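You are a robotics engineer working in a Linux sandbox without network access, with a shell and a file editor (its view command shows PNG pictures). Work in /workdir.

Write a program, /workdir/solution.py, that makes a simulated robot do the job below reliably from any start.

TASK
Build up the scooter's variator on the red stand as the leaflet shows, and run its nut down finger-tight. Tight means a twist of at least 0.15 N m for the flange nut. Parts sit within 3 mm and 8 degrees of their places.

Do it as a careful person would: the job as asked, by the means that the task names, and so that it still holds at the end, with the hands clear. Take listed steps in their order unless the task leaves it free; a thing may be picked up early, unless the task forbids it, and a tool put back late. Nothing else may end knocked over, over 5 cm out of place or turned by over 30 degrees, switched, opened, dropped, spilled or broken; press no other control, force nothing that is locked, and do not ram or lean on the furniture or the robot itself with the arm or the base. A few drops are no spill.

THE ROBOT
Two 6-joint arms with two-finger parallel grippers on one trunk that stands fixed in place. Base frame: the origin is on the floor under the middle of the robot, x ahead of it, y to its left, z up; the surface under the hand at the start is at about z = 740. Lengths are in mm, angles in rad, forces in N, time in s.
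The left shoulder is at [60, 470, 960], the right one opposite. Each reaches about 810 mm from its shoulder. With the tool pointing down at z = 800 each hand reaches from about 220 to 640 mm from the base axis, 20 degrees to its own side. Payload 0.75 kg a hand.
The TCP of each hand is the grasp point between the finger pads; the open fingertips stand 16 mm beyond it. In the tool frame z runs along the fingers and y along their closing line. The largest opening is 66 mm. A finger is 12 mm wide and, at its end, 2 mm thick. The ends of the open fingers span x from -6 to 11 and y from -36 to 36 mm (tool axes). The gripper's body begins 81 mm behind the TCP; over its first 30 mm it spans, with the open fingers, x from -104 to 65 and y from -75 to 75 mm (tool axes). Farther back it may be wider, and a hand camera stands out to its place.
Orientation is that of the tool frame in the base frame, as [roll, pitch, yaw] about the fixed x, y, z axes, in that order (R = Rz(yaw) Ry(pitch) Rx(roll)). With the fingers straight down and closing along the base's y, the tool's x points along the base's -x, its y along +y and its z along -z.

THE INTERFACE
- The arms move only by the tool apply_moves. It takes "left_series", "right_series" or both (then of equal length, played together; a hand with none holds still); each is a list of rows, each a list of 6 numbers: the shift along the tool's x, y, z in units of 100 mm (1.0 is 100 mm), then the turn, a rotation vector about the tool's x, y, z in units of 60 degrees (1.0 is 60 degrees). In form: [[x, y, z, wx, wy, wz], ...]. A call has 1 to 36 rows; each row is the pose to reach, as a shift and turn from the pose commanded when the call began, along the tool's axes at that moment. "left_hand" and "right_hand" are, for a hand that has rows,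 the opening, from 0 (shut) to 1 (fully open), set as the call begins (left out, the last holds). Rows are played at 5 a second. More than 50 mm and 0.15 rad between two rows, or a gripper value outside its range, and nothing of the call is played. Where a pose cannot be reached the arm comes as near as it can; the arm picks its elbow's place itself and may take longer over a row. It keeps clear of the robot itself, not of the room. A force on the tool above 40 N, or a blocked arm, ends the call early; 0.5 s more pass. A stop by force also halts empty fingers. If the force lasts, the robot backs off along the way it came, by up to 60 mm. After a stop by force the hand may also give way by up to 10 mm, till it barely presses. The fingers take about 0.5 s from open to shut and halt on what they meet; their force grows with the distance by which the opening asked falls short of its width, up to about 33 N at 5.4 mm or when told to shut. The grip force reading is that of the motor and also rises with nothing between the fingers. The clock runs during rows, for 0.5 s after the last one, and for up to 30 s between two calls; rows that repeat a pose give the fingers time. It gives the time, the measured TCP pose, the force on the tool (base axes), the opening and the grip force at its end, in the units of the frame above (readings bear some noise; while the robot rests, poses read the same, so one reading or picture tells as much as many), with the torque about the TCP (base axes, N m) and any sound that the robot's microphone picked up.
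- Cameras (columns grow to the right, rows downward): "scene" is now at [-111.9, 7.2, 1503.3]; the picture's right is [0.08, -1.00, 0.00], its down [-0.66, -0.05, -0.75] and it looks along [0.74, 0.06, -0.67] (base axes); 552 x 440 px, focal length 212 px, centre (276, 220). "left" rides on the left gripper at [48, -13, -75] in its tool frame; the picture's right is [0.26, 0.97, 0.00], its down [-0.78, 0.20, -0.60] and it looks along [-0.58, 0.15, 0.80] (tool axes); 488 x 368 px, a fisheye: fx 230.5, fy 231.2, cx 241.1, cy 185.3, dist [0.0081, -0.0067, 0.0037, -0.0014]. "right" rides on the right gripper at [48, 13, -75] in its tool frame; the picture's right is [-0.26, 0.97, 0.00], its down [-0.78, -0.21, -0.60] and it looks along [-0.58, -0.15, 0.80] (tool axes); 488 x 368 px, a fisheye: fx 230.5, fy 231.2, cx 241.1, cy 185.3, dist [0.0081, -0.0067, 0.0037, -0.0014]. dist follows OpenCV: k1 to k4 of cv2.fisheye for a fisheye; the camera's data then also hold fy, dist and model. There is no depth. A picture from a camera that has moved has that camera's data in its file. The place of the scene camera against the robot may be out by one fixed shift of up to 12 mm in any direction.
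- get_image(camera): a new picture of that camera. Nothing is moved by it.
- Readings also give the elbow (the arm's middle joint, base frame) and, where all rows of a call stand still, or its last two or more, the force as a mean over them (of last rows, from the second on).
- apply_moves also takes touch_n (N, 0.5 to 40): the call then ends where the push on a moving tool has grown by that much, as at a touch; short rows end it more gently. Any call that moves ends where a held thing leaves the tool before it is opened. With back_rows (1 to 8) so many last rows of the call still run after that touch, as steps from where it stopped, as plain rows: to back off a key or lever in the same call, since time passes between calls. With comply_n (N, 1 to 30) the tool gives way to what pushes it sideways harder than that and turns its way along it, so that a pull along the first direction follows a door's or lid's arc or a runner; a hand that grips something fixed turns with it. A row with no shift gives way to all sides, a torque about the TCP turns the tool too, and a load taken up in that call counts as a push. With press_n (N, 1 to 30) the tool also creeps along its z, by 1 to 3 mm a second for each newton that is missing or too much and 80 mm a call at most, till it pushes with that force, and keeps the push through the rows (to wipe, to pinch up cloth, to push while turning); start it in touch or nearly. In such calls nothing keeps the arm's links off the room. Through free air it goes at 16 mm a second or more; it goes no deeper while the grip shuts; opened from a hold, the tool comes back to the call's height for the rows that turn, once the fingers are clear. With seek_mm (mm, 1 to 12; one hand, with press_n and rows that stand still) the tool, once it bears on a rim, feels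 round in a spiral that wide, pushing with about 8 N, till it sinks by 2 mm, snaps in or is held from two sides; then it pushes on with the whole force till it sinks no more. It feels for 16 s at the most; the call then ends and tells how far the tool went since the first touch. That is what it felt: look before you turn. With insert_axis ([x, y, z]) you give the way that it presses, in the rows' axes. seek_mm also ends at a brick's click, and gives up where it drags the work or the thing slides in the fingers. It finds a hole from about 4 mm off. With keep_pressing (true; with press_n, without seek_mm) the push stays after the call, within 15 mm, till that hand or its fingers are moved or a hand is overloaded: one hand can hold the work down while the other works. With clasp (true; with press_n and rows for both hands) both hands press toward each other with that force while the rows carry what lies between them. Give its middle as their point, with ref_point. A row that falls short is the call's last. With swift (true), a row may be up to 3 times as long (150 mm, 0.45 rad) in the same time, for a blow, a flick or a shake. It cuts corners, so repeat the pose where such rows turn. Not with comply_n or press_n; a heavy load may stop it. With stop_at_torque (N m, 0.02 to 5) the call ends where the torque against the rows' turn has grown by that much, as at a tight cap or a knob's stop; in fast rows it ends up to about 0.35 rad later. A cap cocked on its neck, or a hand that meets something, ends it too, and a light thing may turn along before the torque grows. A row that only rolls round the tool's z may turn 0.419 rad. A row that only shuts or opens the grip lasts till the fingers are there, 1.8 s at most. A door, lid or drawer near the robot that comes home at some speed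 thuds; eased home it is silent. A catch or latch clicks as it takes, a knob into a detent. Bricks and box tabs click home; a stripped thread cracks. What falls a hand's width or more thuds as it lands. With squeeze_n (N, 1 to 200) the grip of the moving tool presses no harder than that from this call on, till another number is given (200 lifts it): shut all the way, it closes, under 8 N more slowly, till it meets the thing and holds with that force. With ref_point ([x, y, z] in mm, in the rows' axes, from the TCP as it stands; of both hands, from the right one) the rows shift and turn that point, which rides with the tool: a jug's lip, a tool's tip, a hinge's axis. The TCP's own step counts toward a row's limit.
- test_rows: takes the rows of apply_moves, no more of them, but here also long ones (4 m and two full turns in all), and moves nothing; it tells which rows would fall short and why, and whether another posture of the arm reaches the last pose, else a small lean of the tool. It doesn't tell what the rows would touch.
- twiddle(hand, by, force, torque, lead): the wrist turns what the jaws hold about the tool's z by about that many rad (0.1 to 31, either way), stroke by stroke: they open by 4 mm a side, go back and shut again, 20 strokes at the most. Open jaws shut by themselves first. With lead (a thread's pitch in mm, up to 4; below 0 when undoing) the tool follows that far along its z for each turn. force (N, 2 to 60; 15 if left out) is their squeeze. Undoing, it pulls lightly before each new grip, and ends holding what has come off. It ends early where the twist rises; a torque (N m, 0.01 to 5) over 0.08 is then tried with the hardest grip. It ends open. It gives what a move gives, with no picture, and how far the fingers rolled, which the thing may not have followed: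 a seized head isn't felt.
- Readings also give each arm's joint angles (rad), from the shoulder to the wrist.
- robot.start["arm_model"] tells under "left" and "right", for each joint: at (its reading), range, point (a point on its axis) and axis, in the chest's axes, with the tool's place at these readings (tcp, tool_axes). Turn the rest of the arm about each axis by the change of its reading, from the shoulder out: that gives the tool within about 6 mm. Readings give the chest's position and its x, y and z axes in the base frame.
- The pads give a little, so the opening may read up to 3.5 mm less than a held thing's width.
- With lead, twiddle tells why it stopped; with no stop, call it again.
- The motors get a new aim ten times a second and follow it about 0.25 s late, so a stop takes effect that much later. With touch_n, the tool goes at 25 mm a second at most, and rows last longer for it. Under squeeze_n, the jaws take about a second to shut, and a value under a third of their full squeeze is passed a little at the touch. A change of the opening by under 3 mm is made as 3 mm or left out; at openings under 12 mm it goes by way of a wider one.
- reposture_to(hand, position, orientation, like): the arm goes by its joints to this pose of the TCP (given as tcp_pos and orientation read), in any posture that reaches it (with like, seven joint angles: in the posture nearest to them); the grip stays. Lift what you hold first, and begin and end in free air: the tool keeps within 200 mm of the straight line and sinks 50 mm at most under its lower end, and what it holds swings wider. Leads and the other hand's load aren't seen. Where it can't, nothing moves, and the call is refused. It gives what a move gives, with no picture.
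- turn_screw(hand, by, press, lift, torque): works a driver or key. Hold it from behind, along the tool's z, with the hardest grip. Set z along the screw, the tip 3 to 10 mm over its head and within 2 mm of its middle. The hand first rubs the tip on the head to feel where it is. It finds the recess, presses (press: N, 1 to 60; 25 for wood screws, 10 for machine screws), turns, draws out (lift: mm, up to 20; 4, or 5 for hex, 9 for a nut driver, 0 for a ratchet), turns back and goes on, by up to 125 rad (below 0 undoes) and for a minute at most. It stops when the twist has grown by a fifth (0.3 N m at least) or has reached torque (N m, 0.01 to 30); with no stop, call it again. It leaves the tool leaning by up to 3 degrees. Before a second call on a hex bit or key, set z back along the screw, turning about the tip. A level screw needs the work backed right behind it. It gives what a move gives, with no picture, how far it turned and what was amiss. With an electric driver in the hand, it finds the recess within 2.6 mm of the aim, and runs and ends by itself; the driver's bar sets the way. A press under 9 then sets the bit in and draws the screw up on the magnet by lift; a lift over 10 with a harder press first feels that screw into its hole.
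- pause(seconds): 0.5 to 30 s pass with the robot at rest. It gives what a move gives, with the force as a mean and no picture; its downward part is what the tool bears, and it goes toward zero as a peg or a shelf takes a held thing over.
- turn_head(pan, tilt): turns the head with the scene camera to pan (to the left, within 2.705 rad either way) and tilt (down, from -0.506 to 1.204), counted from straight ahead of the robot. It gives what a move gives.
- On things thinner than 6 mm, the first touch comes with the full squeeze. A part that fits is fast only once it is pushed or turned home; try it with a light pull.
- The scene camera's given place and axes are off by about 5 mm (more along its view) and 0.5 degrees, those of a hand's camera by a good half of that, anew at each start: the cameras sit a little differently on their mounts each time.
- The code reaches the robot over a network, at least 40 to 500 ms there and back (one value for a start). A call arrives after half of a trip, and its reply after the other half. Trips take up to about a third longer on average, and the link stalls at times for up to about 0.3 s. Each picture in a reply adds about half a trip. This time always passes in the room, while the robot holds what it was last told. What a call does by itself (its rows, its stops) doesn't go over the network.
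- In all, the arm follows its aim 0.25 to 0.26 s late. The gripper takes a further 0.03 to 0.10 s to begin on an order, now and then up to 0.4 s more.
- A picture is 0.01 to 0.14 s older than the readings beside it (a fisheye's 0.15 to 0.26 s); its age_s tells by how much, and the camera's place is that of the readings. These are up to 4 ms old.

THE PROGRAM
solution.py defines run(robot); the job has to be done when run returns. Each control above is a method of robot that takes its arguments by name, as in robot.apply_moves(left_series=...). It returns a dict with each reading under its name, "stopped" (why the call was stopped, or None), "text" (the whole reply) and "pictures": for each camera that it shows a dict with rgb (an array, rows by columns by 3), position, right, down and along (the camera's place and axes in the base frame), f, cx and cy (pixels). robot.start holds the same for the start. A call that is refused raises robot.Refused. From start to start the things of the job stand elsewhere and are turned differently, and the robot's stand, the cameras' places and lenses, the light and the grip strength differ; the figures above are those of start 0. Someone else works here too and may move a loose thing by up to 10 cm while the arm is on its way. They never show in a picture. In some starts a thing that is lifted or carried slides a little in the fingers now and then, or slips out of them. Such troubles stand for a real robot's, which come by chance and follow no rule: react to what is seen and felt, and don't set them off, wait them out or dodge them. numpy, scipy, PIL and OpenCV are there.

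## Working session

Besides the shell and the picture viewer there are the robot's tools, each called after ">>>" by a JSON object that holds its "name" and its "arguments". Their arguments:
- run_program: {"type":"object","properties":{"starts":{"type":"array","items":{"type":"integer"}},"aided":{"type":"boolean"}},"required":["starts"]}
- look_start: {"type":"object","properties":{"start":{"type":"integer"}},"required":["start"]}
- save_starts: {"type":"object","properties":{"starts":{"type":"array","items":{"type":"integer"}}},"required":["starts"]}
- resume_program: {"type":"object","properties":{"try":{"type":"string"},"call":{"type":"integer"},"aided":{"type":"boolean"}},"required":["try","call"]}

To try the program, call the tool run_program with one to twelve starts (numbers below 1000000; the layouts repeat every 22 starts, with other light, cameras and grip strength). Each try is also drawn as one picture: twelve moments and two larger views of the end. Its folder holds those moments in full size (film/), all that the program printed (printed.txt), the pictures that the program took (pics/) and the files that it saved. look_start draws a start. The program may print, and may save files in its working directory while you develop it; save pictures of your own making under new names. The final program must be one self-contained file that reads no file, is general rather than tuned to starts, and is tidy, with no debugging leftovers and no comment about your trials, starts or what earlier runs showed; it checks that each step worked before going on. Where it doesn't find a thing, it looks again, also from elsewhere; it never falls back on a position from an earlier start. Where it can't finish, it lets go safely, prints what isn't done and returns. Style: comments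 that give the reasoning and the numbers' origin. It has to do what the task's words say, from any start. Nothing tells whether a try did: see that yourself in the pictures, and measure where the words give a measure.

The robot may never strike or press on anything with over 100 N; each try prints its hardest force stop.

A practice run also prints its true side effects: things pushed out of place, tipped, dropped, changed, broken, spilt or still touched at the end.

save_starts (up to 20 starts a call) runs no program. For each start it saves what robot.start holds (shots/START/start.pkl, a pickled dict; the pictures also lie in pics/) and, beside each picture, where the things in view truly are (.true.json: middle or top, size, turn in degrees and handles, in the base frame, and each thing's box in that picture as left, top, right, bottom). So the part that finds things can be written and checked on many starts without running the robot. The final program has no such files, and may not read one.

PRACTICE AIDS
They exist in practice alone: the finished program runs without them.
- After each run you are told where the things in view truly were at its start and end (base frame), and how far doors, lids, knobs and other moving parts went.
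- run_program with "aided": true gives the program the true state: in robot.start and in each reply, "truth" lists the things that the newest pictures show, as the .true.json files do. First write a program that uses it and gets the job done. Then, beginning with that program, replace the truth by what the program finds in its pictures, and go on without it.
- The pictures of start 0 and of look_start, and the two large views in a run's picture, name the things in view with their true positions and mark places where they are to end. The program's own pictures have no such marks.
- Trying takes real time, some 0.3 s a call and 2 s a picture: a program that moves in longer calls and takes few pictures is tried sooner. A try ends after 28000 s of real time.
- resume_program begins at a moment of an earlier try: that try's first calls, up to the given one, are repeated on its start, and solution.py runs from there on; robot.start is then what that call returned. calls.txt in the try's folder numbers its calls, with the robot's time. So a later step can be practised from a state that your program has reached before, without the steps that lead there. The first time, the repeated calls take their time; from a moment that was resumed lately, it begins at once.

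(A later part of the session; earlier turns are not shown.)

```bash
cd /workdir && ls && wc -l src/*.py && cat src/a_base.py src/b_shape.py src/c_models.py
```

```text
brief.py
build.py
crop.py
dev.py
devhook.py
edit.py
exp
lib0.py
mont.py
pics
replay.py
res.py
runs
shots
solution.py
src
src_v1
src_v2
src_v3
src_v4
start0
t1.py
t10.py
t11.py
t12.py
t13.py
t14.py
t15.py
t16.py
t17.py
t18.py
t19.py
t2.py
t20.py
t21.py
t22.py
t23.py
t24.py
t25.py
t26.py
t27.py
t28.py
t29.py
t3.py
t30.py
t31.py
t32.py
t33.py
t34.py
t35.py
t36.py
t37.py
t38.py
t39.py
t4.py
t40.py
t41.py
t42.py
t43.py
t5.py
t6.py
t7.py
t7x.py
t8.py
t9.py
tab.py
vis0.py
    88 src/a_base.py
   101 src/b_shape.py
   142 src/c_models.py
   195 src/d_view.py
   312 src/e_arm.py
    56 src/f_colour.py
   158 src/g_bench.py
   277 src/h_find.py
   237 src/i_grasp.py
   364 src/j_job.py
   449 src/k_steps.py
  2379 total
import copy
import functools
import itertools

import cv2
import numpy as np
from scipy import ndimage
from scipy.optimize import least_squares
from scipy.spatial import ConvexHull
from scipy.spatial.transform import Rotation

PI = np.pi
DEG = PI / 180
UP = np.array([0.0, 0.0, 1.0])
HANDS = ("left", "right")
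TABLE = 740.0  # height of the bench, from the task


class Trouble(Exception):
    """A step did not go as planned."""


# ---------------------------------------------------------------- poses (4 x 4, mm)

def unit(v):
    v = np.asarray(v, float)
    return v / (np.linalg.norm(v, axis=-1, keepdims=True) + 1e-12)


def wrap(angle, period=2 * PI):
    return (angle + period / 2) % period - period / 2


def pose(p=(0, 0, 0), R=None):
    T = np.eye(4)
    T[:3, 3] = p
    if R is not None:
        T[:3, :3] = R
    return T


def shift(x=0.0, y=0.0, z=0.0):
    return pose((x, y, z))


def turn(vector):
    return pose(R=Rotation.from_rotvec(np.array(vector, float)).as_matrix())


def rx(a):
    c, s = np.cos(a), np.sin(a)
    return np.array([[1, 0, 0, 0], [0, c, -s, 0], [0, s, c, 0], [0, 0, 0, 1.0]])


def ry(a):
    c, s = np.cos(a), np.sin(a)
    return np.array([[c, 0, s, 0], [0, 1, 0, 0], [-s, 0, c, 0], [0, 0, 0, 1.0]])


def rz(a):
    c, s = np.cos(a), np.sin(a)
    return np.array([[c, -s, 0, 0], [s, c, 0, 0], [0, 0, 1, 0], [0, 0, 0, 1.0]])


def inv(T):
    return pose(-T[:3, :3].T @ T[:3, 3], T[:3, :3].T)


def carry(T, points):
    return np.asarray(points, float) @ T[:3, :3].T + T[:3, 3]


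def nudge(T, d):
    """T shifted by d[:3] and turned about its own origin by d[3:], both in the outer frame."""
    return pose(T[:3, 3] + d[:3], turn(d[3:])[:3, :3] @ T[:3, :3])


def gap(A, B):
    """The d for which nudge(B, d) is A."""
    return np.r_[A[:3, 3] - B[:3, 3], Rotation.from_matrix(A[:3, :3] @ B[:3, :3].T).as_rotvec()]


def heading(v):
    return np.arctan2(v[1], v[0])


def norm(v):
    return float(np.linalg.norm(v))


# ---------------------------------------------------------------- solid models

class Shape:
    """A union of convex blocks and of tubes round z, with points along the edges that show."""

    def __init__(self, spacing):
        self.spacing = spacing
        self.blocks, self.tubes, self.outlines, self.far_rims = [], [], [], []
        self.corners = np.zeros((0, 3))
        self.points, self.tangents = np.zeros((0, 3)), np.zeros((0, 3))

    @property
    def radius(self):
        return np.linalg.norm(self.corners, axis=1).max()

    def block(self, corners, T=np.eye(4)):
        corners = carry(T, corners)
        self.blocks.append(np.unique(ConvexHull(corners).equations.round(6), axis=0))
        self.corners = np.r_[self.corners, corners]

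    def box(self, xs, ys, zs, T=np.eye(4)):
        self.block(list(itertools.product(xs, ys, zs)), T)

    def tube(self, r_in, r_out, z0, z1, outline=None):
        """outline: the stretch of z over which the tube's side shows against what is behind."""
        self.tubes.append((r_in, r_out, z0, z1))
        self.corners = np.r_[self.corners, ring(r_out, z0, 16), ring(r_out, z1, 16)]
        if outline:
            self.outlines.append((r_out, *outline))

    def line(self, *path, T=np.eye(4)):
        path = carry(T, path)
        for a, b in zip(path[:-1], path[1:]):
            n = max(1, round(norm(b - a) / self.spacing))
            self.points = np.r_[self.points, a + np.outer((np.arange(n) + 0.5) / n, b - a)]
            self.tangents = np.r_[self.tangents, np.tile(unit(b - a), (n, 1))]

    def circle(self, r, z, far_only=False):
        """far_only: a soft edge that shows only as the outline of the end that faces away."""
        points = ring(r, z, max(8, round(2 * PI * r / self.spacing)))
        tangents = unit(np.cross(UP, points))
        if far_only:
            self.far_rims.append((z, points, tangents))
        else:
            self.points, self.tangents = np.r_[self.points, points], np.r_[self.tangents, tangents]

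    def distance(self, points):
        """A lower bound on each point's distance from the solid; negative inside it."""
        near = np.full(len(points), np.inf)
        for planes in self.blocks:
            near = np.minimum(near, (planes[:, :3] @ points.T + planes[:, 3:]).max(0))
        r, z = np.hypot(points[:, 0], points[:, 1]), points[:, 2]
        for r_in, r_out, z0, z1 in self.tubes:
            bore = r_in - r if r_in else -r_out - r
            near = np.minimum(near, np.max([bore, r - r_out, z0 - z, z - z1], 0))
        return near

    def reach(self, eye, rays):
        """How far each ray from eye runs before it meets the solid (inf for a miss)."""
        near = np.full(len(rays), np.inf)
        for planes in self.blocks:
            slope = planes[:, :3] @ rays.T + 1e-12
            t = -(planes[:, :3] @ eye + planes[:, 3])[:, None] / slope
            enter = np.where(slope < 0, t, 0).max(0)
            leave = np.where(slope > 0, t, np.inf).min(0)
            near = np.where(enter < leave, np.minimum(near, enter), near)
        a = rays[:, 0] ** 2 + rays[:, 1] ** 2 + 1e-12
        mid = -(rays[:, :2] @ eye[:2]) / a
        miss = eye[0] ** 2 + eye[1] ** 2 - a * mid ** 2
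        for r_in, r_out, z0, z1 in self.tubes:
            t0, t1 = (z0 - eye[2]) / (rays[:, 2] + 1e-12), (z1 - eye[2]) / (rays[:, 2] + 1e-12)
            outer = np.sqrt(np.maximum(r_out ** 2 - miss, 0) / a)
            inner = np.sqrt(np.maximum(r_in ** 2 - miss, 0) / a)
            enter = np.maximum(np.minimum(t0, t1), mid - outer)
            leave = np.minimum(np.maximum(t0, t1), mid + outer)
            enter = np.where(np.abs(enter - mid) < inner, mid + inner, enter)
            near = np.where((enter < leave) & (enter > 0), np.minimum(near, enter), near)
        return near

    def edges(self, eye):
        """Edge points and their directions, with the tubes' outlines as seen from eye."""
        points, tangents = [self.points], [self.tangents]
        for z, rim, along in self.far_rims:
            if (eye[2] - z) * z < 0:
                points.append(rim)
                tangents.append(along)
        for r, z0, z1 in self.outlines:
            if norm(eye[:2]) > 1.3 * r:
                zs = np.linspace(z0, z1, max(2, round((z1 - z0) / self.spacing)))
                for side in (-1, 1):
                    a = heading(eye) + side * np.arccos(r / norm(eye[:2]))
                    points.append(np.array([r * np.cos(a), r * np.sin(a), 0]) + np.outer(zs, UP))
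                    tangents.append(np.tile(UP, (len(zs), 1)))
        return np.concatenate(points), np.concatenate(tangents)


def ring(r, z, n):
    a = np.arange(n) * 2 * PI / n
    return np.c_[r * np.cos(a), r * np.sin(a), np.full(n, z)]


# All sizes below were measured from the hand cameras' pictures of the things themselves.

STUD_TOP, RIM, WALLS = 83.0, 62.0, 38.1  # heights of the stud and the channels, the rim's radius
TIPS = np.array([(-1.2, 0, 15.7), (8.5, 0, 15.7)])  # the ends of a fingertip (tool frame)
CHANNELS = [rz((30 + 60 * k) * DEG) for k in range(6)]
RIBS = [rz(120 * k * DEG) for k in range(3)]


def add_pulley(s):
    """The parts of the stand that are round: rim, floor, hub and stud."""
    s.tube(58.5, 61.6, 24.2, 56.2, outline=(28, 54))
    s.tube(12.5, 61.6, 24.2, 31)
    s.tube(12.5, 17, 20, 40)
    s.tube(0, 6, 12, STUD_TOP, outline=(42, 80))
    for r, z in (61.6, 56.2), (58.5, 56.2), (61.6, 24.2), (12.5, 40), (17, 40), (5.5, STUD_TOP):
        s.circle(r, z)
    return s


def add_marks(s):
    """The three ribs and the square foot: all else looks the same every 60 degrees."""
    for T in RIBS:
        s.box((48.6, 59), (-2.1, 2.1), (25, 57), T)
        for y in -2.1, 2.1:
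            s.line((48.6, y, 32), (48.6, y, 57), (57, y, 57), T=T)
    s.box((-65, 65), (-65, 65), (2.6, 11.3))
    for k in range(4):
        s.line((65, -65, 11.3), (65, 65, 11.3), (65, 65, 2.6), (65, -65, 2.6), T=rz(k * PI / 2))
    return s


def stand_shape():
    """Origin on the bench under the stud, x through a rib and square to the red foot."""
    s = add_marks(add_pulley(Shape(3.0)))
    for T in CHANNELS:
        s.block([(x, y, z) for y in (-8.4, 8.4)
                 for x, z in ((39.6, 31), (57.1, 49.4), (57.1, 47.4))], T)
        s.box((19, 22.1), (-9, 9), (25, 38.1), T)
        for x, z in (19, 38.1), (22.1, 38.1), (39.6, 31), (57.1, 49.4):
            s.line((x, -8.2, z), (x, 8.2, z), T=T)
        for d in -1, 1:
            s.box((22, 57), (d * 9.65, d * 11.3), (25, 38.1), T)
            s.line((48.3, d * 8.4, 40.2), (57.1, d * 8.4, 49.4), T=T)
            for y in 9.65, 11.3:
                s.line((24, d * y, 38.1), (52, d * y, 38.1), T=T)
    return s


def boss_shape():
    s = Shape(2.0)
    s.tube(6.2, 11, -19.4, 19.4, outline=(-17, 17))
    for z in -19.3, 19.3:
        s.circle(11, z)
        s.circle(6.2, z)
    return s


def roller_shape():
    s = Shape(1.5)
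    s.tube(0, 10, -6.5, 6.5, outline=(-5.5, 5.5))
    s.tube(0, 9, -7.5, 7.5)
    for d in -1, 1:
        s.circle(8.9, d * 7.45)
        s.circle(3.2, d * 7.5)
        s.circle(10, d * 6.5, far_only=True)
    return s


def plate_shape():
    """Hub up, x through a notch; the six pads on it only serve as edges to see it by."""
    s = Shape(2.5)
    s.tube(7.2, 15, -6.5, 6.5, outline=(-1, 5))
    s.tube(7.2, 43.1, -6.5, -3.5)
    for r in 7.3, 15:
        s.circle(r, 6.5)
    a = np.linspace(7.8 * DEG, 112.2 * DEG, 41)
    arc = np.c_[56 * np.cos(a), 56 * np.sin(a), np.full(len(a), -3.5)]
    for T in RIBS:
        s.line(*arc, T=T)
        s.line((55.5, -7.6, -3.5), (43.1, -7.6, -3.5), (43.1, 7.6, -3.5), (55.5, 7.6, -3.5), T=T)
        sector = np.r_[arc[::5], [(20, 7.6, -3.5), (-3.4, 21.1, -3.5)]]
        s.block(np.r_[sector, sector - 3 * UP], T)
    for T in CHANNELS:
        s.line(*[(x, y, -2.9) for x, y in ((21.4, 7.1), (52, 7.1), (52, -7.1), (21.4, -7.1),
                                           (21.4, 7.1))], T=T)
    return s


def slide_shape():
    """Cap up, the groove open towards +x."""
    s = Shape(1.5)
    s.box((-6, -2.2), (-2.8, 2.8), (-9.3, 9.5))
    for d in -1, 1:
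        s.box((-6, 6), (d * 2.8, d * 10), (-1.8, 9.5))
        s.box((-6, 6), (d * 2.8, d * 7.15), (-9.3, -1.8))
        profile = [(2.8, 9.5), (10, 9.5), (10, -1.8), (7.15, -1.8), (7.15, -9.3), (2.8, -9.3)]
        for x in -6, 6:
            s.line(*[(x, d * y, z) for y, z in profile])
        for y, z in (10, 9.5), (10, -1.8), (7.15, -9.3):
            s.line((-6, d * y, z), (6, d * y, z))
        s.line(*[(x, d * 2.8, z) for x, z in ((-2.2, 9.5), (6, 9.5), (6, -9.3), (-2.2, -9.3))])
    for x, z in itertools.product((-6, -2.2), (-9.3, 9.5)):
        s.line((x, -2.8, z), (x, 2.8, z))
    return s


def nut_shape():
    """Flange down, x through a corner of the hexagon."""
    s = Shape(1.5)
    s.tube(6.1, 12.5, -6.5, -4)
    for r, z in (12.5, -4), (12.5, -6.5), (6.1, 6.5), (6.1, -6.5):
        s.circle(r, z)
    top, foot = ring(10.9, 6.5, 6), ring(10.9, -4, 6)
    s.block(np.r_[top, foot])
    s.line(*top, top[0])
    s.line(*foot, foot[0])
    for a, b in zip(top, foot):
        s.line(a, b)
    return s


def finger_shape(width):
    """Both fingers in the tool's frame: what they hide, and the outlines that show."""
    s = Shape(2.0)
    for d in -1, 1:
        T = shift(y=d * width / 2) @ np.diag([1, d, 1, 1.0])
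        s.block([(-1.2, 0, 15.7), (8.5, 0, 15.7), (-1.2, 2.6, 15.7), (8.5, 2.8, 15.7),
                 (-25.1, 6.6, -50.8), (-25.1, 25, -50.8), (19.1, 24.3, -35.3), (20, 5, -35.3),
                 (20, 7, -60)], T)
        s.block([(x, y, z) for y in (7, 26) for x, z in
                 ((19, -38), (26, -46), (27, -62), (-26, -52), (-32, -75), (20, -75))], T)
        s.line((-25, 6.68, -50.8), (-1.13, 0.04, 15.7), (8.44, 0.04, 15.7), T=T)
        s.line((8.44, 2.8, 15.7), (19, 24.2, -35.3), T=T)
    return s


STAND, ROUND, MARKS = stand_shape(), add_pulley(Shape(3.0)), add_marks(Shape(1.5))
MARKS.tubes = ROUND.tubes
SHAPES = {"boss": boss_shape(), "roller": roller_shape(), "plate": plate_shape(),
          "slide": slide_shape(), "nut": nut_shape()}
```

```bash
cd /workdir && cat src/d_view.py src/e_arm.py
```

```text
# ---------------------------------------------------------------- pictures

class View:
    """A picture, its camera's pose T, and the solids (shape, pose) known to stand in the way."""

    def __init__(self, picture, T, screens=()):
        self.rgb = np.asarray(picture["rgb"], np.float32)
        self.f = np.array([picture["f"], picture.get("fy", picture["f"])])
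        self.c = np.array([picture["cx"], picture["cy"]])
        self.dist = picture.get("dist")
        self.T, self.screens = T, list(screens)
        self.grains = {}

    @property
    def eye(self):
        return self.T[:3, 3]

    def bend(self, angle):
        k, a2 = self.dist, angle * angle
        return 1 + a2 * (k[0] + a2 * (k[1] + a2 * (k[2] + a2 * k[3])))

    def pixel(self, points):
        c = (np.asarray(points, float) - self.eye) @ self.T[:3, :3]
        if self.dist is None:
            return c[..., :2] / c[..., 2:] * self.f + self.c
        r = np.hypot(c[..., 0], c[..., 1]) + 1e-9
        angle = np.arctan2(r, c[..., 2])
        return c[..., :2] * (angle * self.bend(angle) / r)[..., None] * self.f + self.c

    def ray(self, uv):
        m = (np.asarray(uv, float) - self.c) / self.f
        r = np.linalg.norm(m, axis=-1, keepdims=True) + 1e-9
        angle = np.arctan(r) if self.dist is None else r / self.bend(r / self.bend(r))
        return np.concatenate([m * np.sin(angle) / r, np.cos(angle)], -1) @ self.T[:3, :3].T

    def on_level(self, uv, z):
        d = self.ray(uv)
        return self.eye + d * ((z - self.eye[2]) / np.minimum(d[..., 2:], -1e-3))

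    def inside(self, uv, margin=4):
        """In the frame, and within the fisheye's lit circle (1.08 rad from its axis)."""
        size = np.array(self.rgb.shape[1::-1])
        ok = ((uv >= margin) & (uv <= size - 1 - margin)).all(-1)
        if self.dist is not None:
            ok &= np.linalg.norm(uv - self.c, axis=-1) < 1.08 * self.f[0] - margin
        return ok

    def reach(self, rays, solids):
        near = np.full(len(rays), np.inf)
        for shape, T in solids:
            d = T[:3, 3] - self.eye
            close = np.flatnonzero(d @ d - np.maximum(rays @ d, 0) ** 2 < shape.radius ** 2)
            if len(close):
                hits = shape.reach(carry(inv(T), self.eye), rays[close] @ T[:3, :3])
                near[close] = np.minimum(near[close], hits)
        return near

    def sees(self, points, solids=()):
        d = points - self.eye
        length = np.linalg.norm(d, axis=1)
        near = self.reach(d / length[:, None], self.screens + list(solids))
        return (near > length - 0.7) & self.inside(self.pixel(points))

    def edges(self, shape, T):
        """The edge points of a posed shape that show, and their directions, in its own frame."""
        points, tangents = shape.edges(carry(inv(T), self.eye))
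        world = carry(T, points)
        keep = np.flatnonzero(self.sees(world, [(shape, T)]))
        # An edge within 2.5 px of something in front of it would be mixed up with that outline.
        uv, normal = self.across(world[keep], tangents[keep] @ T[:3, :3].T)
        length = np.linalg.norm(world[keep] - self.eye, axis=1)
        free = np.ones(len(keep), bool)
        for side in (-2.5, 2.5):
            free &= self.reach(self.ray(uv + side * normal), self.screens) > length - 2
        return points[keep[free]], tangents[keep[free]]

    def across(self, points, tangents):
        """Pixels of edge points and the unit vectors across the edges there."""
        uv = self.pixel(points)
        along = unit(self.pixel(points + 0.1 * tangents) - uv)
        return uv, np.c_[along[:, 1], -along[:, 0]]

    def steps(self, uv, normal, span):
        """Offsets across each edge, and the colour step per pixel at each offset."""
        offsets = np.arange(-span - 1, span + 1.01, 0.5)
        grid = uv[:, None] + offsets[None, :, None] * normal[:, None]
        along = (normal[:, ::-1] * [1, -1])[:, None]
        colour = sum(sample(self.rgb, grid + k * along) for k in (-0.8, 0, 0.8)) / 3
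        step = np.linalg.norm(colour[:, 2:] - colour[:, :-2], axis=-1)
        return offsets[1:-1], step

    def grain(self, blur):
        """The direction of the edges near each pixel, as cosine and sine of twice its angle."""
        if blur not in self.grains:
            soft = cv2.GaussianBlur(self.rgb, (0, 0), 0.7)
            gx, gy = (cv2.Sobel(soft, -1, *d, scale=1 / 8) for d in ((1, 0), (0, 1)))
            xx, yy, xy = (gx * gx).sum(2), (gy * gy).sum(2), (gx * gy).sum(2)
            # Steps well over 5 grey levels a pixel all count alike.
            field = np.dstack([xx - yy, 2 * xy]) / (xx + yy + 5 ** 2)[..., None]
            self.grains[blur] = cv2.GaussianBlur(field, (0, 0), blur)
        return self.grains[blur]

    def find_edges(self, uv, normal, span):
        """Offset of the likeliest colour step across each edge, and how clear it is (0 to 1)."""
        offsets, step = self.steps(uv, normal, span)
        a, b, c = step[:, :-2], step[:, 1:-1], step[:, 2:]
        liking = np.sqrt(b) * np.exp(-1.2 * (offsets[1:-1] / span) ** 2) * ((b >= a) & (b > c))
        pick = np.arange(len(uv)), liking.argmax(1)
        a, b, c = a[pick], b[pick], c[pick]
        found = offsets[1:-1][pick[1]] + 0.25 * (a - c) / np.minimum(a - 2 * b + c, -1e-6)
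        # The grain alone gives steps of up to about 4 grey levels.
        return found, np.clip((b - 4) / 12, 0, 1) * (liking[pick] > 0)


def sample(image, uv):
    uv = np.asarray(uv, np.float32)
    if uv.size == 0:
        return np.zeros(uv.shape[:-1] + image.shape[2:], np.float32)
    grid = uv.reshape(len(uv), -1, 2)
    out = cv2.remap(image, grid, None, cv2.INTER_CUBIC, borderMode=cv2.BORDER_REPLICATE)
    return out.reshape(uv.shape[:-1] + image.shape[2:])


def spread(mm, degrees, T=np.eye(4)):
    """Information matrix of a pose known to so many mm and degrees along the axes of T."""
    sigma = np.r_[np.broadcast_to(mm, 3), np.broadcast_to(degrees, 3) * DEG]
    axes = np.kron(np.eye(2), T[:3, :3])
    return axes @ np.diag(sigma ** -2.0) @ axes.T


class Fit:
    """A fitted pose T, the information that the pictures gave on it, and how well they agree."""

    def __init__(self, T, information, agree, count):
        self.T, self.information, self.agree, self.count = T, information, agree, count


def fit_edges(views, shape, T, prior, spans=(6, 4, 3, 2, 2), expected=None):
    """Pull a shape's edges onto the colour steps near them, held back by a prior on its pose."""
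    expected = T if expected is None else expected
    for i, span in enumerate(spans):
        if i % 2 == 0:
            shown = [view.edges(shape, T) for view in views]
        rows, offsets, clear = [], [], []
        for view, (points, tangents) in zip(views, shown):
            world = carry(T, points)
            uv, normal = view.across(world, tangents @ T[:3, :3].T)
            offset, weight = view.find_edges(uv, normal, span)
            push = np.stack([((view.pixel(world + 0.1 * e) - uv) * normal).sum(1) / 0.1
                             for e in np.eye(3)], 1)
            rows.append(np.c_[push, np.cross(world - T[:3, 3], push)])
            offsets.append(offset)
            clear.append(weight)
        J, offset, clear = map(np.concatenate, (rows, offsets, clear))
        d, scale = np.zeros(6), 0.2 * span + 0.1
        for _ in range(4):
            # Neighbouring edge points err alike, so each counts as good to 0.7 px only.
            weight = clear / (1 + ((offset - J @ d) / scale) ** 2) ** 2 / 0.7 ** 2
            information = J.T @ (J * weight[:, None])
            d = np.linalg.solve(information + prior, J.T @ (weight * offset) + prior @ gap(expected, T))
        T = nudge(T, d)
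    agree = (clear * (np.abs(offset - J @ d) < 0.8)).sum() / max(len(offset), 1)
    return Fit(T, information, agree, len(offset))


def likeness(view, shape, poses, blur):
    """How well the shape's edges run along the picture's at each of some neighbouring poses."""
    poses = np.array(poses)
    middle = poses[len(poses) // 2]
    points, tangents = view.edges(shape, middle)
    if len(points) < 8:
        return np.zeros(len(poses))
    keep = np.unique(np.linspace(0, len(points) - 1, 220).astype(int))
    points, tangents = points[keep], tangents[keep]
    normal = view.across(carry(middle, points), tangents @ middle[:3, :3].T)[1]
    doubled = np.c_[normal[:, 0] ** 2 - normal[:, 1] ** 2, 2 * normal[:, 0] * normal[:, 1]]
    uv = view.pixel(np.einsum("kij,nj->kni", poses[:, :3, :3], points) + poses[:, None, :3, 3])
    field = cv2.remap(view.grain(blur), uv.astype(np.float32), None, cv2.INTER_LINEAR)
    return (field * doubled).sum((1, 2)) / len(points)


def sweep(view, shape, T, angle, step=2.5):
    """The best pose among those that turn T about the eye by up to angle, in steps of pixels."""
    n = int(np.ceil(angle * view.f[0] / step))
    towards = unit(T[:3, 3] - view.eye)
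    a = unit(np.cross(towards, view.T[:3, 0]))
    grid = np.mgrid[-n:n + 1, -n:n + 1].reshape(2, -1).T * step / view.f[0]
    turns = Rotation.from_rotvec(grid @ np.array([a, np.cross(towards, a)])).as_matrix()
    poses = np.tile(np.eye(4), (len(grid), 1, 1))
    poses[:, :3, :3] = turns @ T[:3, :3]
    poses[:, :3, 3] = turns @ (T[:3, 3] - view.eye) + view.eye
    score = likeness(view, shape, poses, 0.6 * step)
    return poses[score.argmax()], score.max()


# ---------------------------------------------------------------- arms

SHOULDER = {"left": np.array([60, 470, 960.0]), "right": np.array([60, -470, 960.0])}
# Link lengths and the upper arm's built-in bend, worked out from robot.start["arm_model"].
UPPER, FORE, WRIST, BEND = 305.9, 300.0, 199.7, 0.1974
# Joint ranges of that model, less a margin; the elbow also stays clear of full stretch.
LOWEST = np.array([-2.9, -1.7, 0.42, -2.9, 0.12, -2.93])
HIGHEST = np.array([2.9, 1.2, 2.9, 2.9, 2.12, 2.93])
DOWN = ry(PI)  # fingers straight down, closing along the base's y
# The middle of the gripper's body. By test_rows, the robot keeps it ahead of x = 250 when low.
BODY = np.array([-30, 0, -110.0])


def forward(hand, q):
    upper = pose(SHOULDER[hand]) @ rz(q[0])
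    elbow = carry(upper @ ry(q[1] + BEND), UPPER * UP)
    fore = pose(elbow) @ rz(q[0]) @ ry(q[1] + q[2]) @ shift(z=FORE)
    return fore @ rz(q[3]) @ ry(q[4]) @ rz(q[5]) @ shift(z=WRIST)


def backward(hand, T):
    """The six joint angles for a tool pose, elbow up; None where it is out of reach."""
    w = T[:3, 3] - WRIST * T[:3, 2] - SHOULDER[hand]
    d = norm(w)
    if not 100 < d < UPPER + FORE:
        return None
    swing, slope = heading(w), np.arctan2(norm(w[:2]), w[2])
    lift = slope - np.arccos((UPPER ** 2 + d * d - FORE ** 2) / (2 * UPPER * d)) - BEND
    fold = slope + np.arccos((FORE ** 2 + d * d - UPPER ** 2) / (2 * FORE * d)) - lift
    M = (rz(swing) @ ry(lift + fold))[:3, :3].T @ T[:3, :3]
    return np.array([swing, lift, fold, heading(M[:, 2]), np.arccos(np.clip(M[2, 2], -1, 1)),
                     np.arctan2(M[2, 1], -M[2, 0])])


def within(q, margin=0.0):
    return q is not None and bool(np.all(q > LOWEST + margin) and np.all(q < HIGHEST - margin))


def jacobian(hand, q):
    T = forward(hand, q)
    return np.stack([gap(forward(hand, q + 1e-4 * e), T) / 1e-4 for e in np.eye(6)], 1)


def camera_pose(picture):
    u, _, v = np.linalg.svd(np.c_[picture["right"], picture["down"], picture["along"]])
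    return pose(picture["position"], u @ v)


class Arm:
    """One arm, moved in true poses: the joints' offsets and their friction are allowed for."""

    def __init__(self, robot, hand):
        self.robot, self.hand = robot, hand
        self.side = 1 if hand == "left" else -1
        self.held = None  # (shape, its pose in the tool's frame)
        self.note(robot.start)
        self.command, self.command_known = self.read, False
        # Reading minus command of a joint that last turned up (row 0) or down (row 1), in rad.
        # These are typical values; they are learnt anew from every free move.
        self.lag = np.array([[-3, -2, -4, -3, -4, -4], [3, 38, 12, 3, 4, 4]]) * 1e-3
        # True minus read joint angles, and the gripper's shift off the wrist's axis: calibrate().
        self.offset, self.flange = np.zeros(6), np.zeros(2)
        picture = robot.start["pictures"][hand]
        self.mount = self.told_mount = inv(forward(hand, self.read)) @ camera_pose(picture)
        self.mat = None  # the bench mat's colour as this camera shows it

    def note(self, reply):
        self.reply = reply
        R = Rotation.from_euler("xyz", reply[self.hand + "_orientation"]).as_matrix()
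        self.read = backward(self.hand, pose(reply[self.hand + "_tcp_pos"], R))
        self.width = reply[self.hand + "_width"]
        if reply.get("stopped"):
            print(f"{self.hand} arm stopped: {reply['stopped']}")
            self.command, self.command_known = self.read, False
        if self.held and self.width < 4:
            self.held = None
            raise Trouble(f"a part has slipped out of the {self.hand} hand")

    @property
    def q(self):
        return self.read + self.offset

    @property
    def tool(self):
        return self.at(self.q)

    def at(self, q):
        return forward(self.hand, q) @ shift(*self.flange)

    def joints(self, T, margin=0.0):
        """True joint angles for a true tool pose; None where the arm cannot take it."""
        x, _, z = carry(T, BODY)
        if x < 257 + 100 * margin and z < 930:
            return None
        q = backward(self.hand, T @ shift(*-self.flange))
        return q if q is not None and within(q - self.offset, margin) else None

    def anchor(self):
        """Rows count from the last command, which a stop or a press leaves unknown.

        It is set anew in the middle of each joint's friction, so that the arm stays where it is.
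        """
        if self.command_known:
            return
        self.command = self.read
        for q in self.read - self.lag.mean(0), self.read:
            T = forward(self.hand, q)
            try:
                reply = self.robot.reposture_to(
                    hand=self.hand, position=T[:3, 3].tolist(),
                    orientation=Rotation.from_matrix(T[:3, :3]).as_euler("xyz").tolist(),
                    like=self.reply[self.hand + "_joint angles"])
            except self.robot.Refused:
                continue
            self.command, self.command_known = q, True
            return self.note(reply)

    def send(self, commands, opening=None, **options):
        """Play joint commands as rows, in as many calls as they need. False after a stop."""
        if opening is not None:
            options[self.hand + "_hand"] = float(np.clip(opening / 66, 0, 1))
        while commands:
            start = inv(forward(self.hand, self.command))
            rows = [gap(start @ forward(self.hand, q), np.eye(4)) for q in commands[:36]]
            # A rotation vector jumps at half a turn, so a call ends before that.
            n = next((i for i, row in enumerate(rows) if norm(row[3:]) > 2.8), len(rows))
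            rows = np.array(rows[:n]) / [100, 100, 100, PI / 3, PI / 3, PI / 3]
            self.command, commands = commands[n - 1], commands[n:]
            self.note(self.robot.apply_moves(**{self.hand + "_series": rows.tolist()}, **options))
            if self.reply["stopped"]:
                return False
        return True

    def follow(self, path, step=36.0, free=True, **options):
        """Run through true joint positions, leading each joint's command by its friction."""
        if not path:
            return False
        self.anchor()
        commands, here, way = [self.command], self.read, np.full(6, -1)
        for q in np.array(path) - self.offset:
            moving = np.abs(q - here) > 1.2e-3  # less is lost in the readings' noise
            way = np.where(moving, q < here, way)
            here = np.where(moving, q, here)
            last = commands[-1]
            aim = np.where(moving, q - self.lag[way, range(6)], last)
            # Rows may be 50 mm and 0.15 rad long.
            for n in itertools.count(1):
                stops = [last + (aim - last) * i / n for i in range(n + 1)]
                poses = [forward(self.hand, stop) for stop in stops]
                gaps = [gap(b, a) for a, b in zip(poses, poses[1:])]
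                if all(norm(d[:3]) < step and norm(d[3:]) < 0.14 for d in gaps):
                    break
            commands += stops[1:]
        rows = self.braked(commands) if step > 20 else commands[1:]
        done = self.send(rows + commands[-1:], **options)
        _LAGS.append(dict(hand=self.hand, way=way.copy(), read=self.read, command=self.command, commands=np.array(commands), step=step, free=free, done=done, lag=self.lag.copy(), held=bool(self.held), goal=path[-1] - self.offset))  #D
        if done and free:
            for j in np.flatnonzero(way >= 0):
                surprise = self.read[j] - self.command[j] - self.lag[way[j], j]
                self.lag[way[j], j] += 0.4 * np.clip(surprise, -0.015, 0.015)
        return done

    def braked(self, commands):
        """The same way in rows that shorten toward its end.

        A sudden halt would carry the joints through their friction, up to 17 mm too low.
        """
        rows, left = [], 0.0
        for b, a in zip(commands[::-1], commands[-2::-1]):
            d = gap(forward(self.hand, b), forward(self.hand, a))
            length, done = max(norm(d[:3]), 100 * norm(d[3:])), 0.0
            while done < length:
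                rows.append(b + (a - b) * done / length)
                done += 2 + 0.5 * (left + done)
            left += length
        return rows[::-1]

    def line(self, T, start=None, spacing=8.0):
        """Joint positions along the straight line to T, cut short where the reach ends."""
        start = self.tool if start is None else start
        d = gap(T, start)
        n = int(max(norm(d[:3]) / spacing, norm(d[3:]) / 0.1)) + 1
        path = [self.joints(nudge(start, d * (i + 1) / n), -0.07) for i in range(n)]
        return list(itertools.takewhile(lambda q: q is not None, path))

    def glide(self, T, spacing=8.0, **options):
        """Move straight and slowly; short rows keep the joints calm where they turn back."""
        return self.follow(self.line(T, spacing=spacing), step=10.0, **options)

    def withdraw(self, T):
        """Draw back to T; a part that is left behind may stop the move, so it is taken up again."""
        return any(self.glide(T, free=False) for _ in range(3))

    def settle(self, T, mm=1.2, tries=3):
        """Aim again till the readings agree: each aim scatters by about a millimetre."""
        for _ in range(tries):
            d = gap(T, self.tool)
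            if norm(d[:2]) < mm and abs(d[2]) < 1.5 * mm and norm(d[3:]) < 0.6 * mm * DEG:
                break
            if not self.glide(T):
                return False
        return True

    def grip(self, opening, **options):
        self.anchor()
        return self.send([self.command] * 2, opening=opening, **options)

    def press(self, newtons, rows, **options):
        """Bear straight down with a set force; the robot itself moves the command for that."""
        before = self.tool  #D
        done = self.send([self.command] * rows, press_n=newtons,
                         insert_axis=(-self.tool[2, :3]).tolist(), **options)
        self.command_known = False
        print("   press", newtons, D6(gap(self.tool, before)), self.reply[self.hand + "_wrist_force"])  #D
        return done

    def roll(self, angle, step, **options):
        """Turn the wrist alone, as far as its range goes. False after a stop."""
        angle = np.clip(self.read[5] + angle, LOWEST[5] + 0.05, HIGHEST[5] - 0.05) - self.read[5]
        turns = np.linspace(0, angle, int(abs(angle) / step) + 2)[1:]
        done = self.send([self.command + a * np.eye(6)[5] for a in turns], **options)
        self.command_known &= "press_n" not in options
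        return done

    def look(self):
        picture = self.robot.get_image(camera=self.hand)["pictures"][self.hand]
        read = backward(self.hand, camera_pose(picture) @ inv(self.told_mount))
        return HandView(picture, self, read)

    def find_fingers(self, views):
        """The camera sits a few millimetres off its told place; the fingers show by how much."""
        fits = []
        for view in views:
            plain, shape = View(view.picture, self.told_mount), finger_shape(view.width)
            fits.append(max((fit_edges([plain], shape, shift(x, y), spread(4, 0.25),
                                       (12, 8, 6, 4, 3, 2), np.eye(4))
                             for x in (-3, 0, 3) for y in (-4, 0, 4)), key=lambda fit: fit.agree))
        good = max(fit.agree for fit in fits) - 0.08
        d = np.median([gap(fit.T, np.eye(4)) for fit in fits if fit.agree > good], 0)
        self.mount = inv(nudge(np.eye(4), d)) @ self.told_mount
        print(self.hand, "fingers", d * [1, 1, 1, 57, 57, 57], [round(f.agree, 2) for f in fits])  #D


class HandView(View):
    """A hand camera's picture; its place follows the arm's calibration as that improves."""

    def __init__(self, picture, arm, read):
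        super().__init__(picture, None)
        self.picture, self.arm, self.read = picture, arm, read
        self.width, self.held = arm.width, arm.held
        self.fingers = finger_shape(arm.width)
        self.place()
        dev_view(self)  #D

    def place(self):
        self.tool = self.arm.at(self.read + self.arm.offset)
        self.T = self.tool @ self.arm.mount
        self.screens = [(self.fingers, self.tool)]
        if self.held:
            self.screens.append((self.held[0], self.tool @ self.held[1]))
        return self


class Sighting:
    """The stand as one picture showed it, kept in the camera's frame."""

    def __init__(self, view, fit, stay):
        self.arm, self.read, self.stay = view.arm, view.read, stay
        self.seen = inv(view.T) @ fit.T
        axes = np.kron(np.eye(2), view.T[:3, :3])
        # Beyond the fit's own scatter: the joints' play, and 0.5 % of the range from blur.
        ray = self.seen[:3, 3]
        scatter = axes.T @ np.linalg.inv(fit.information + spread(50, 20)) @ axes
        scatter += np.linalg.inv(spread(0.4, 0.15))
        scatter[:3, :3] += 0.005 ** 2 * np.outer(ray, ray)
        self.whiten = np.linalg.inv(np.linalg.cholesky(scatter))


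def calibrate(arms, sightings):
    """Find the arms' errors under which all pictures show one level stand on the bench.

    Returns the stand's pose during its last stay (it gets a new pose each time it is moved).
    """
    stays = sorted({s.stay for s in sightings})

    def camera(s, x):
        errors = x[:16].reshape(2, 8)[arms.index(s.arm)]
        return forward(s.arm.hand, s.read + errors[:6]) @ shift(*errors[6:]) @ s.arm.mount

    def stand(x, stay):
        px, py, yaw = x[16:].reshape(-1, 3)[stays.index(stay)]
        return shift(px, py, TABLE) @ rz(yaw)

    # The readings' 2 to 6 degrees of error lie mostly in the two rolls of the wrist.
    sigma = np.tile([*np.radians([0.5, 0.4, 0.4, 1.8, 0.8, 3.0]), 1.2, 1.2], 2)

    def misfit(x):
        return np.concatenate([x[:16] / sigma] + [
            s.whiten @ gap(inv(camera(s, x)) @ stand(x, s.stay), s.seen) for s in sightings])

    x = np.concatenate([np.r_[arm.offset, arm.flange] for arm in arms])
    for stay in stays:
        s = [s for s in sightings if s.stay == stay][-1]
        T = camera(s, x) @ s.seen
        x = np.r_[x, T[:2, 3], heading(T[:, 0])]
    x = least_squares(misfit, x, loss="soft_l1", x_scale="jac", max_nfev=12).x
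    for arm, errors in zip(arms, x[:16].reshape(2, 8)):
        arm.offset, arm.flange = errors[:6], errors[6:]
    print("calibrated", x[:16] / np.tile([DEG] * 6 + [1, 1], 2), "rms", np.sqrt(np.mean(misfit(x) ** 2)).round(2), len(sightings))  #D
    return stand(x, stays[-1])
```

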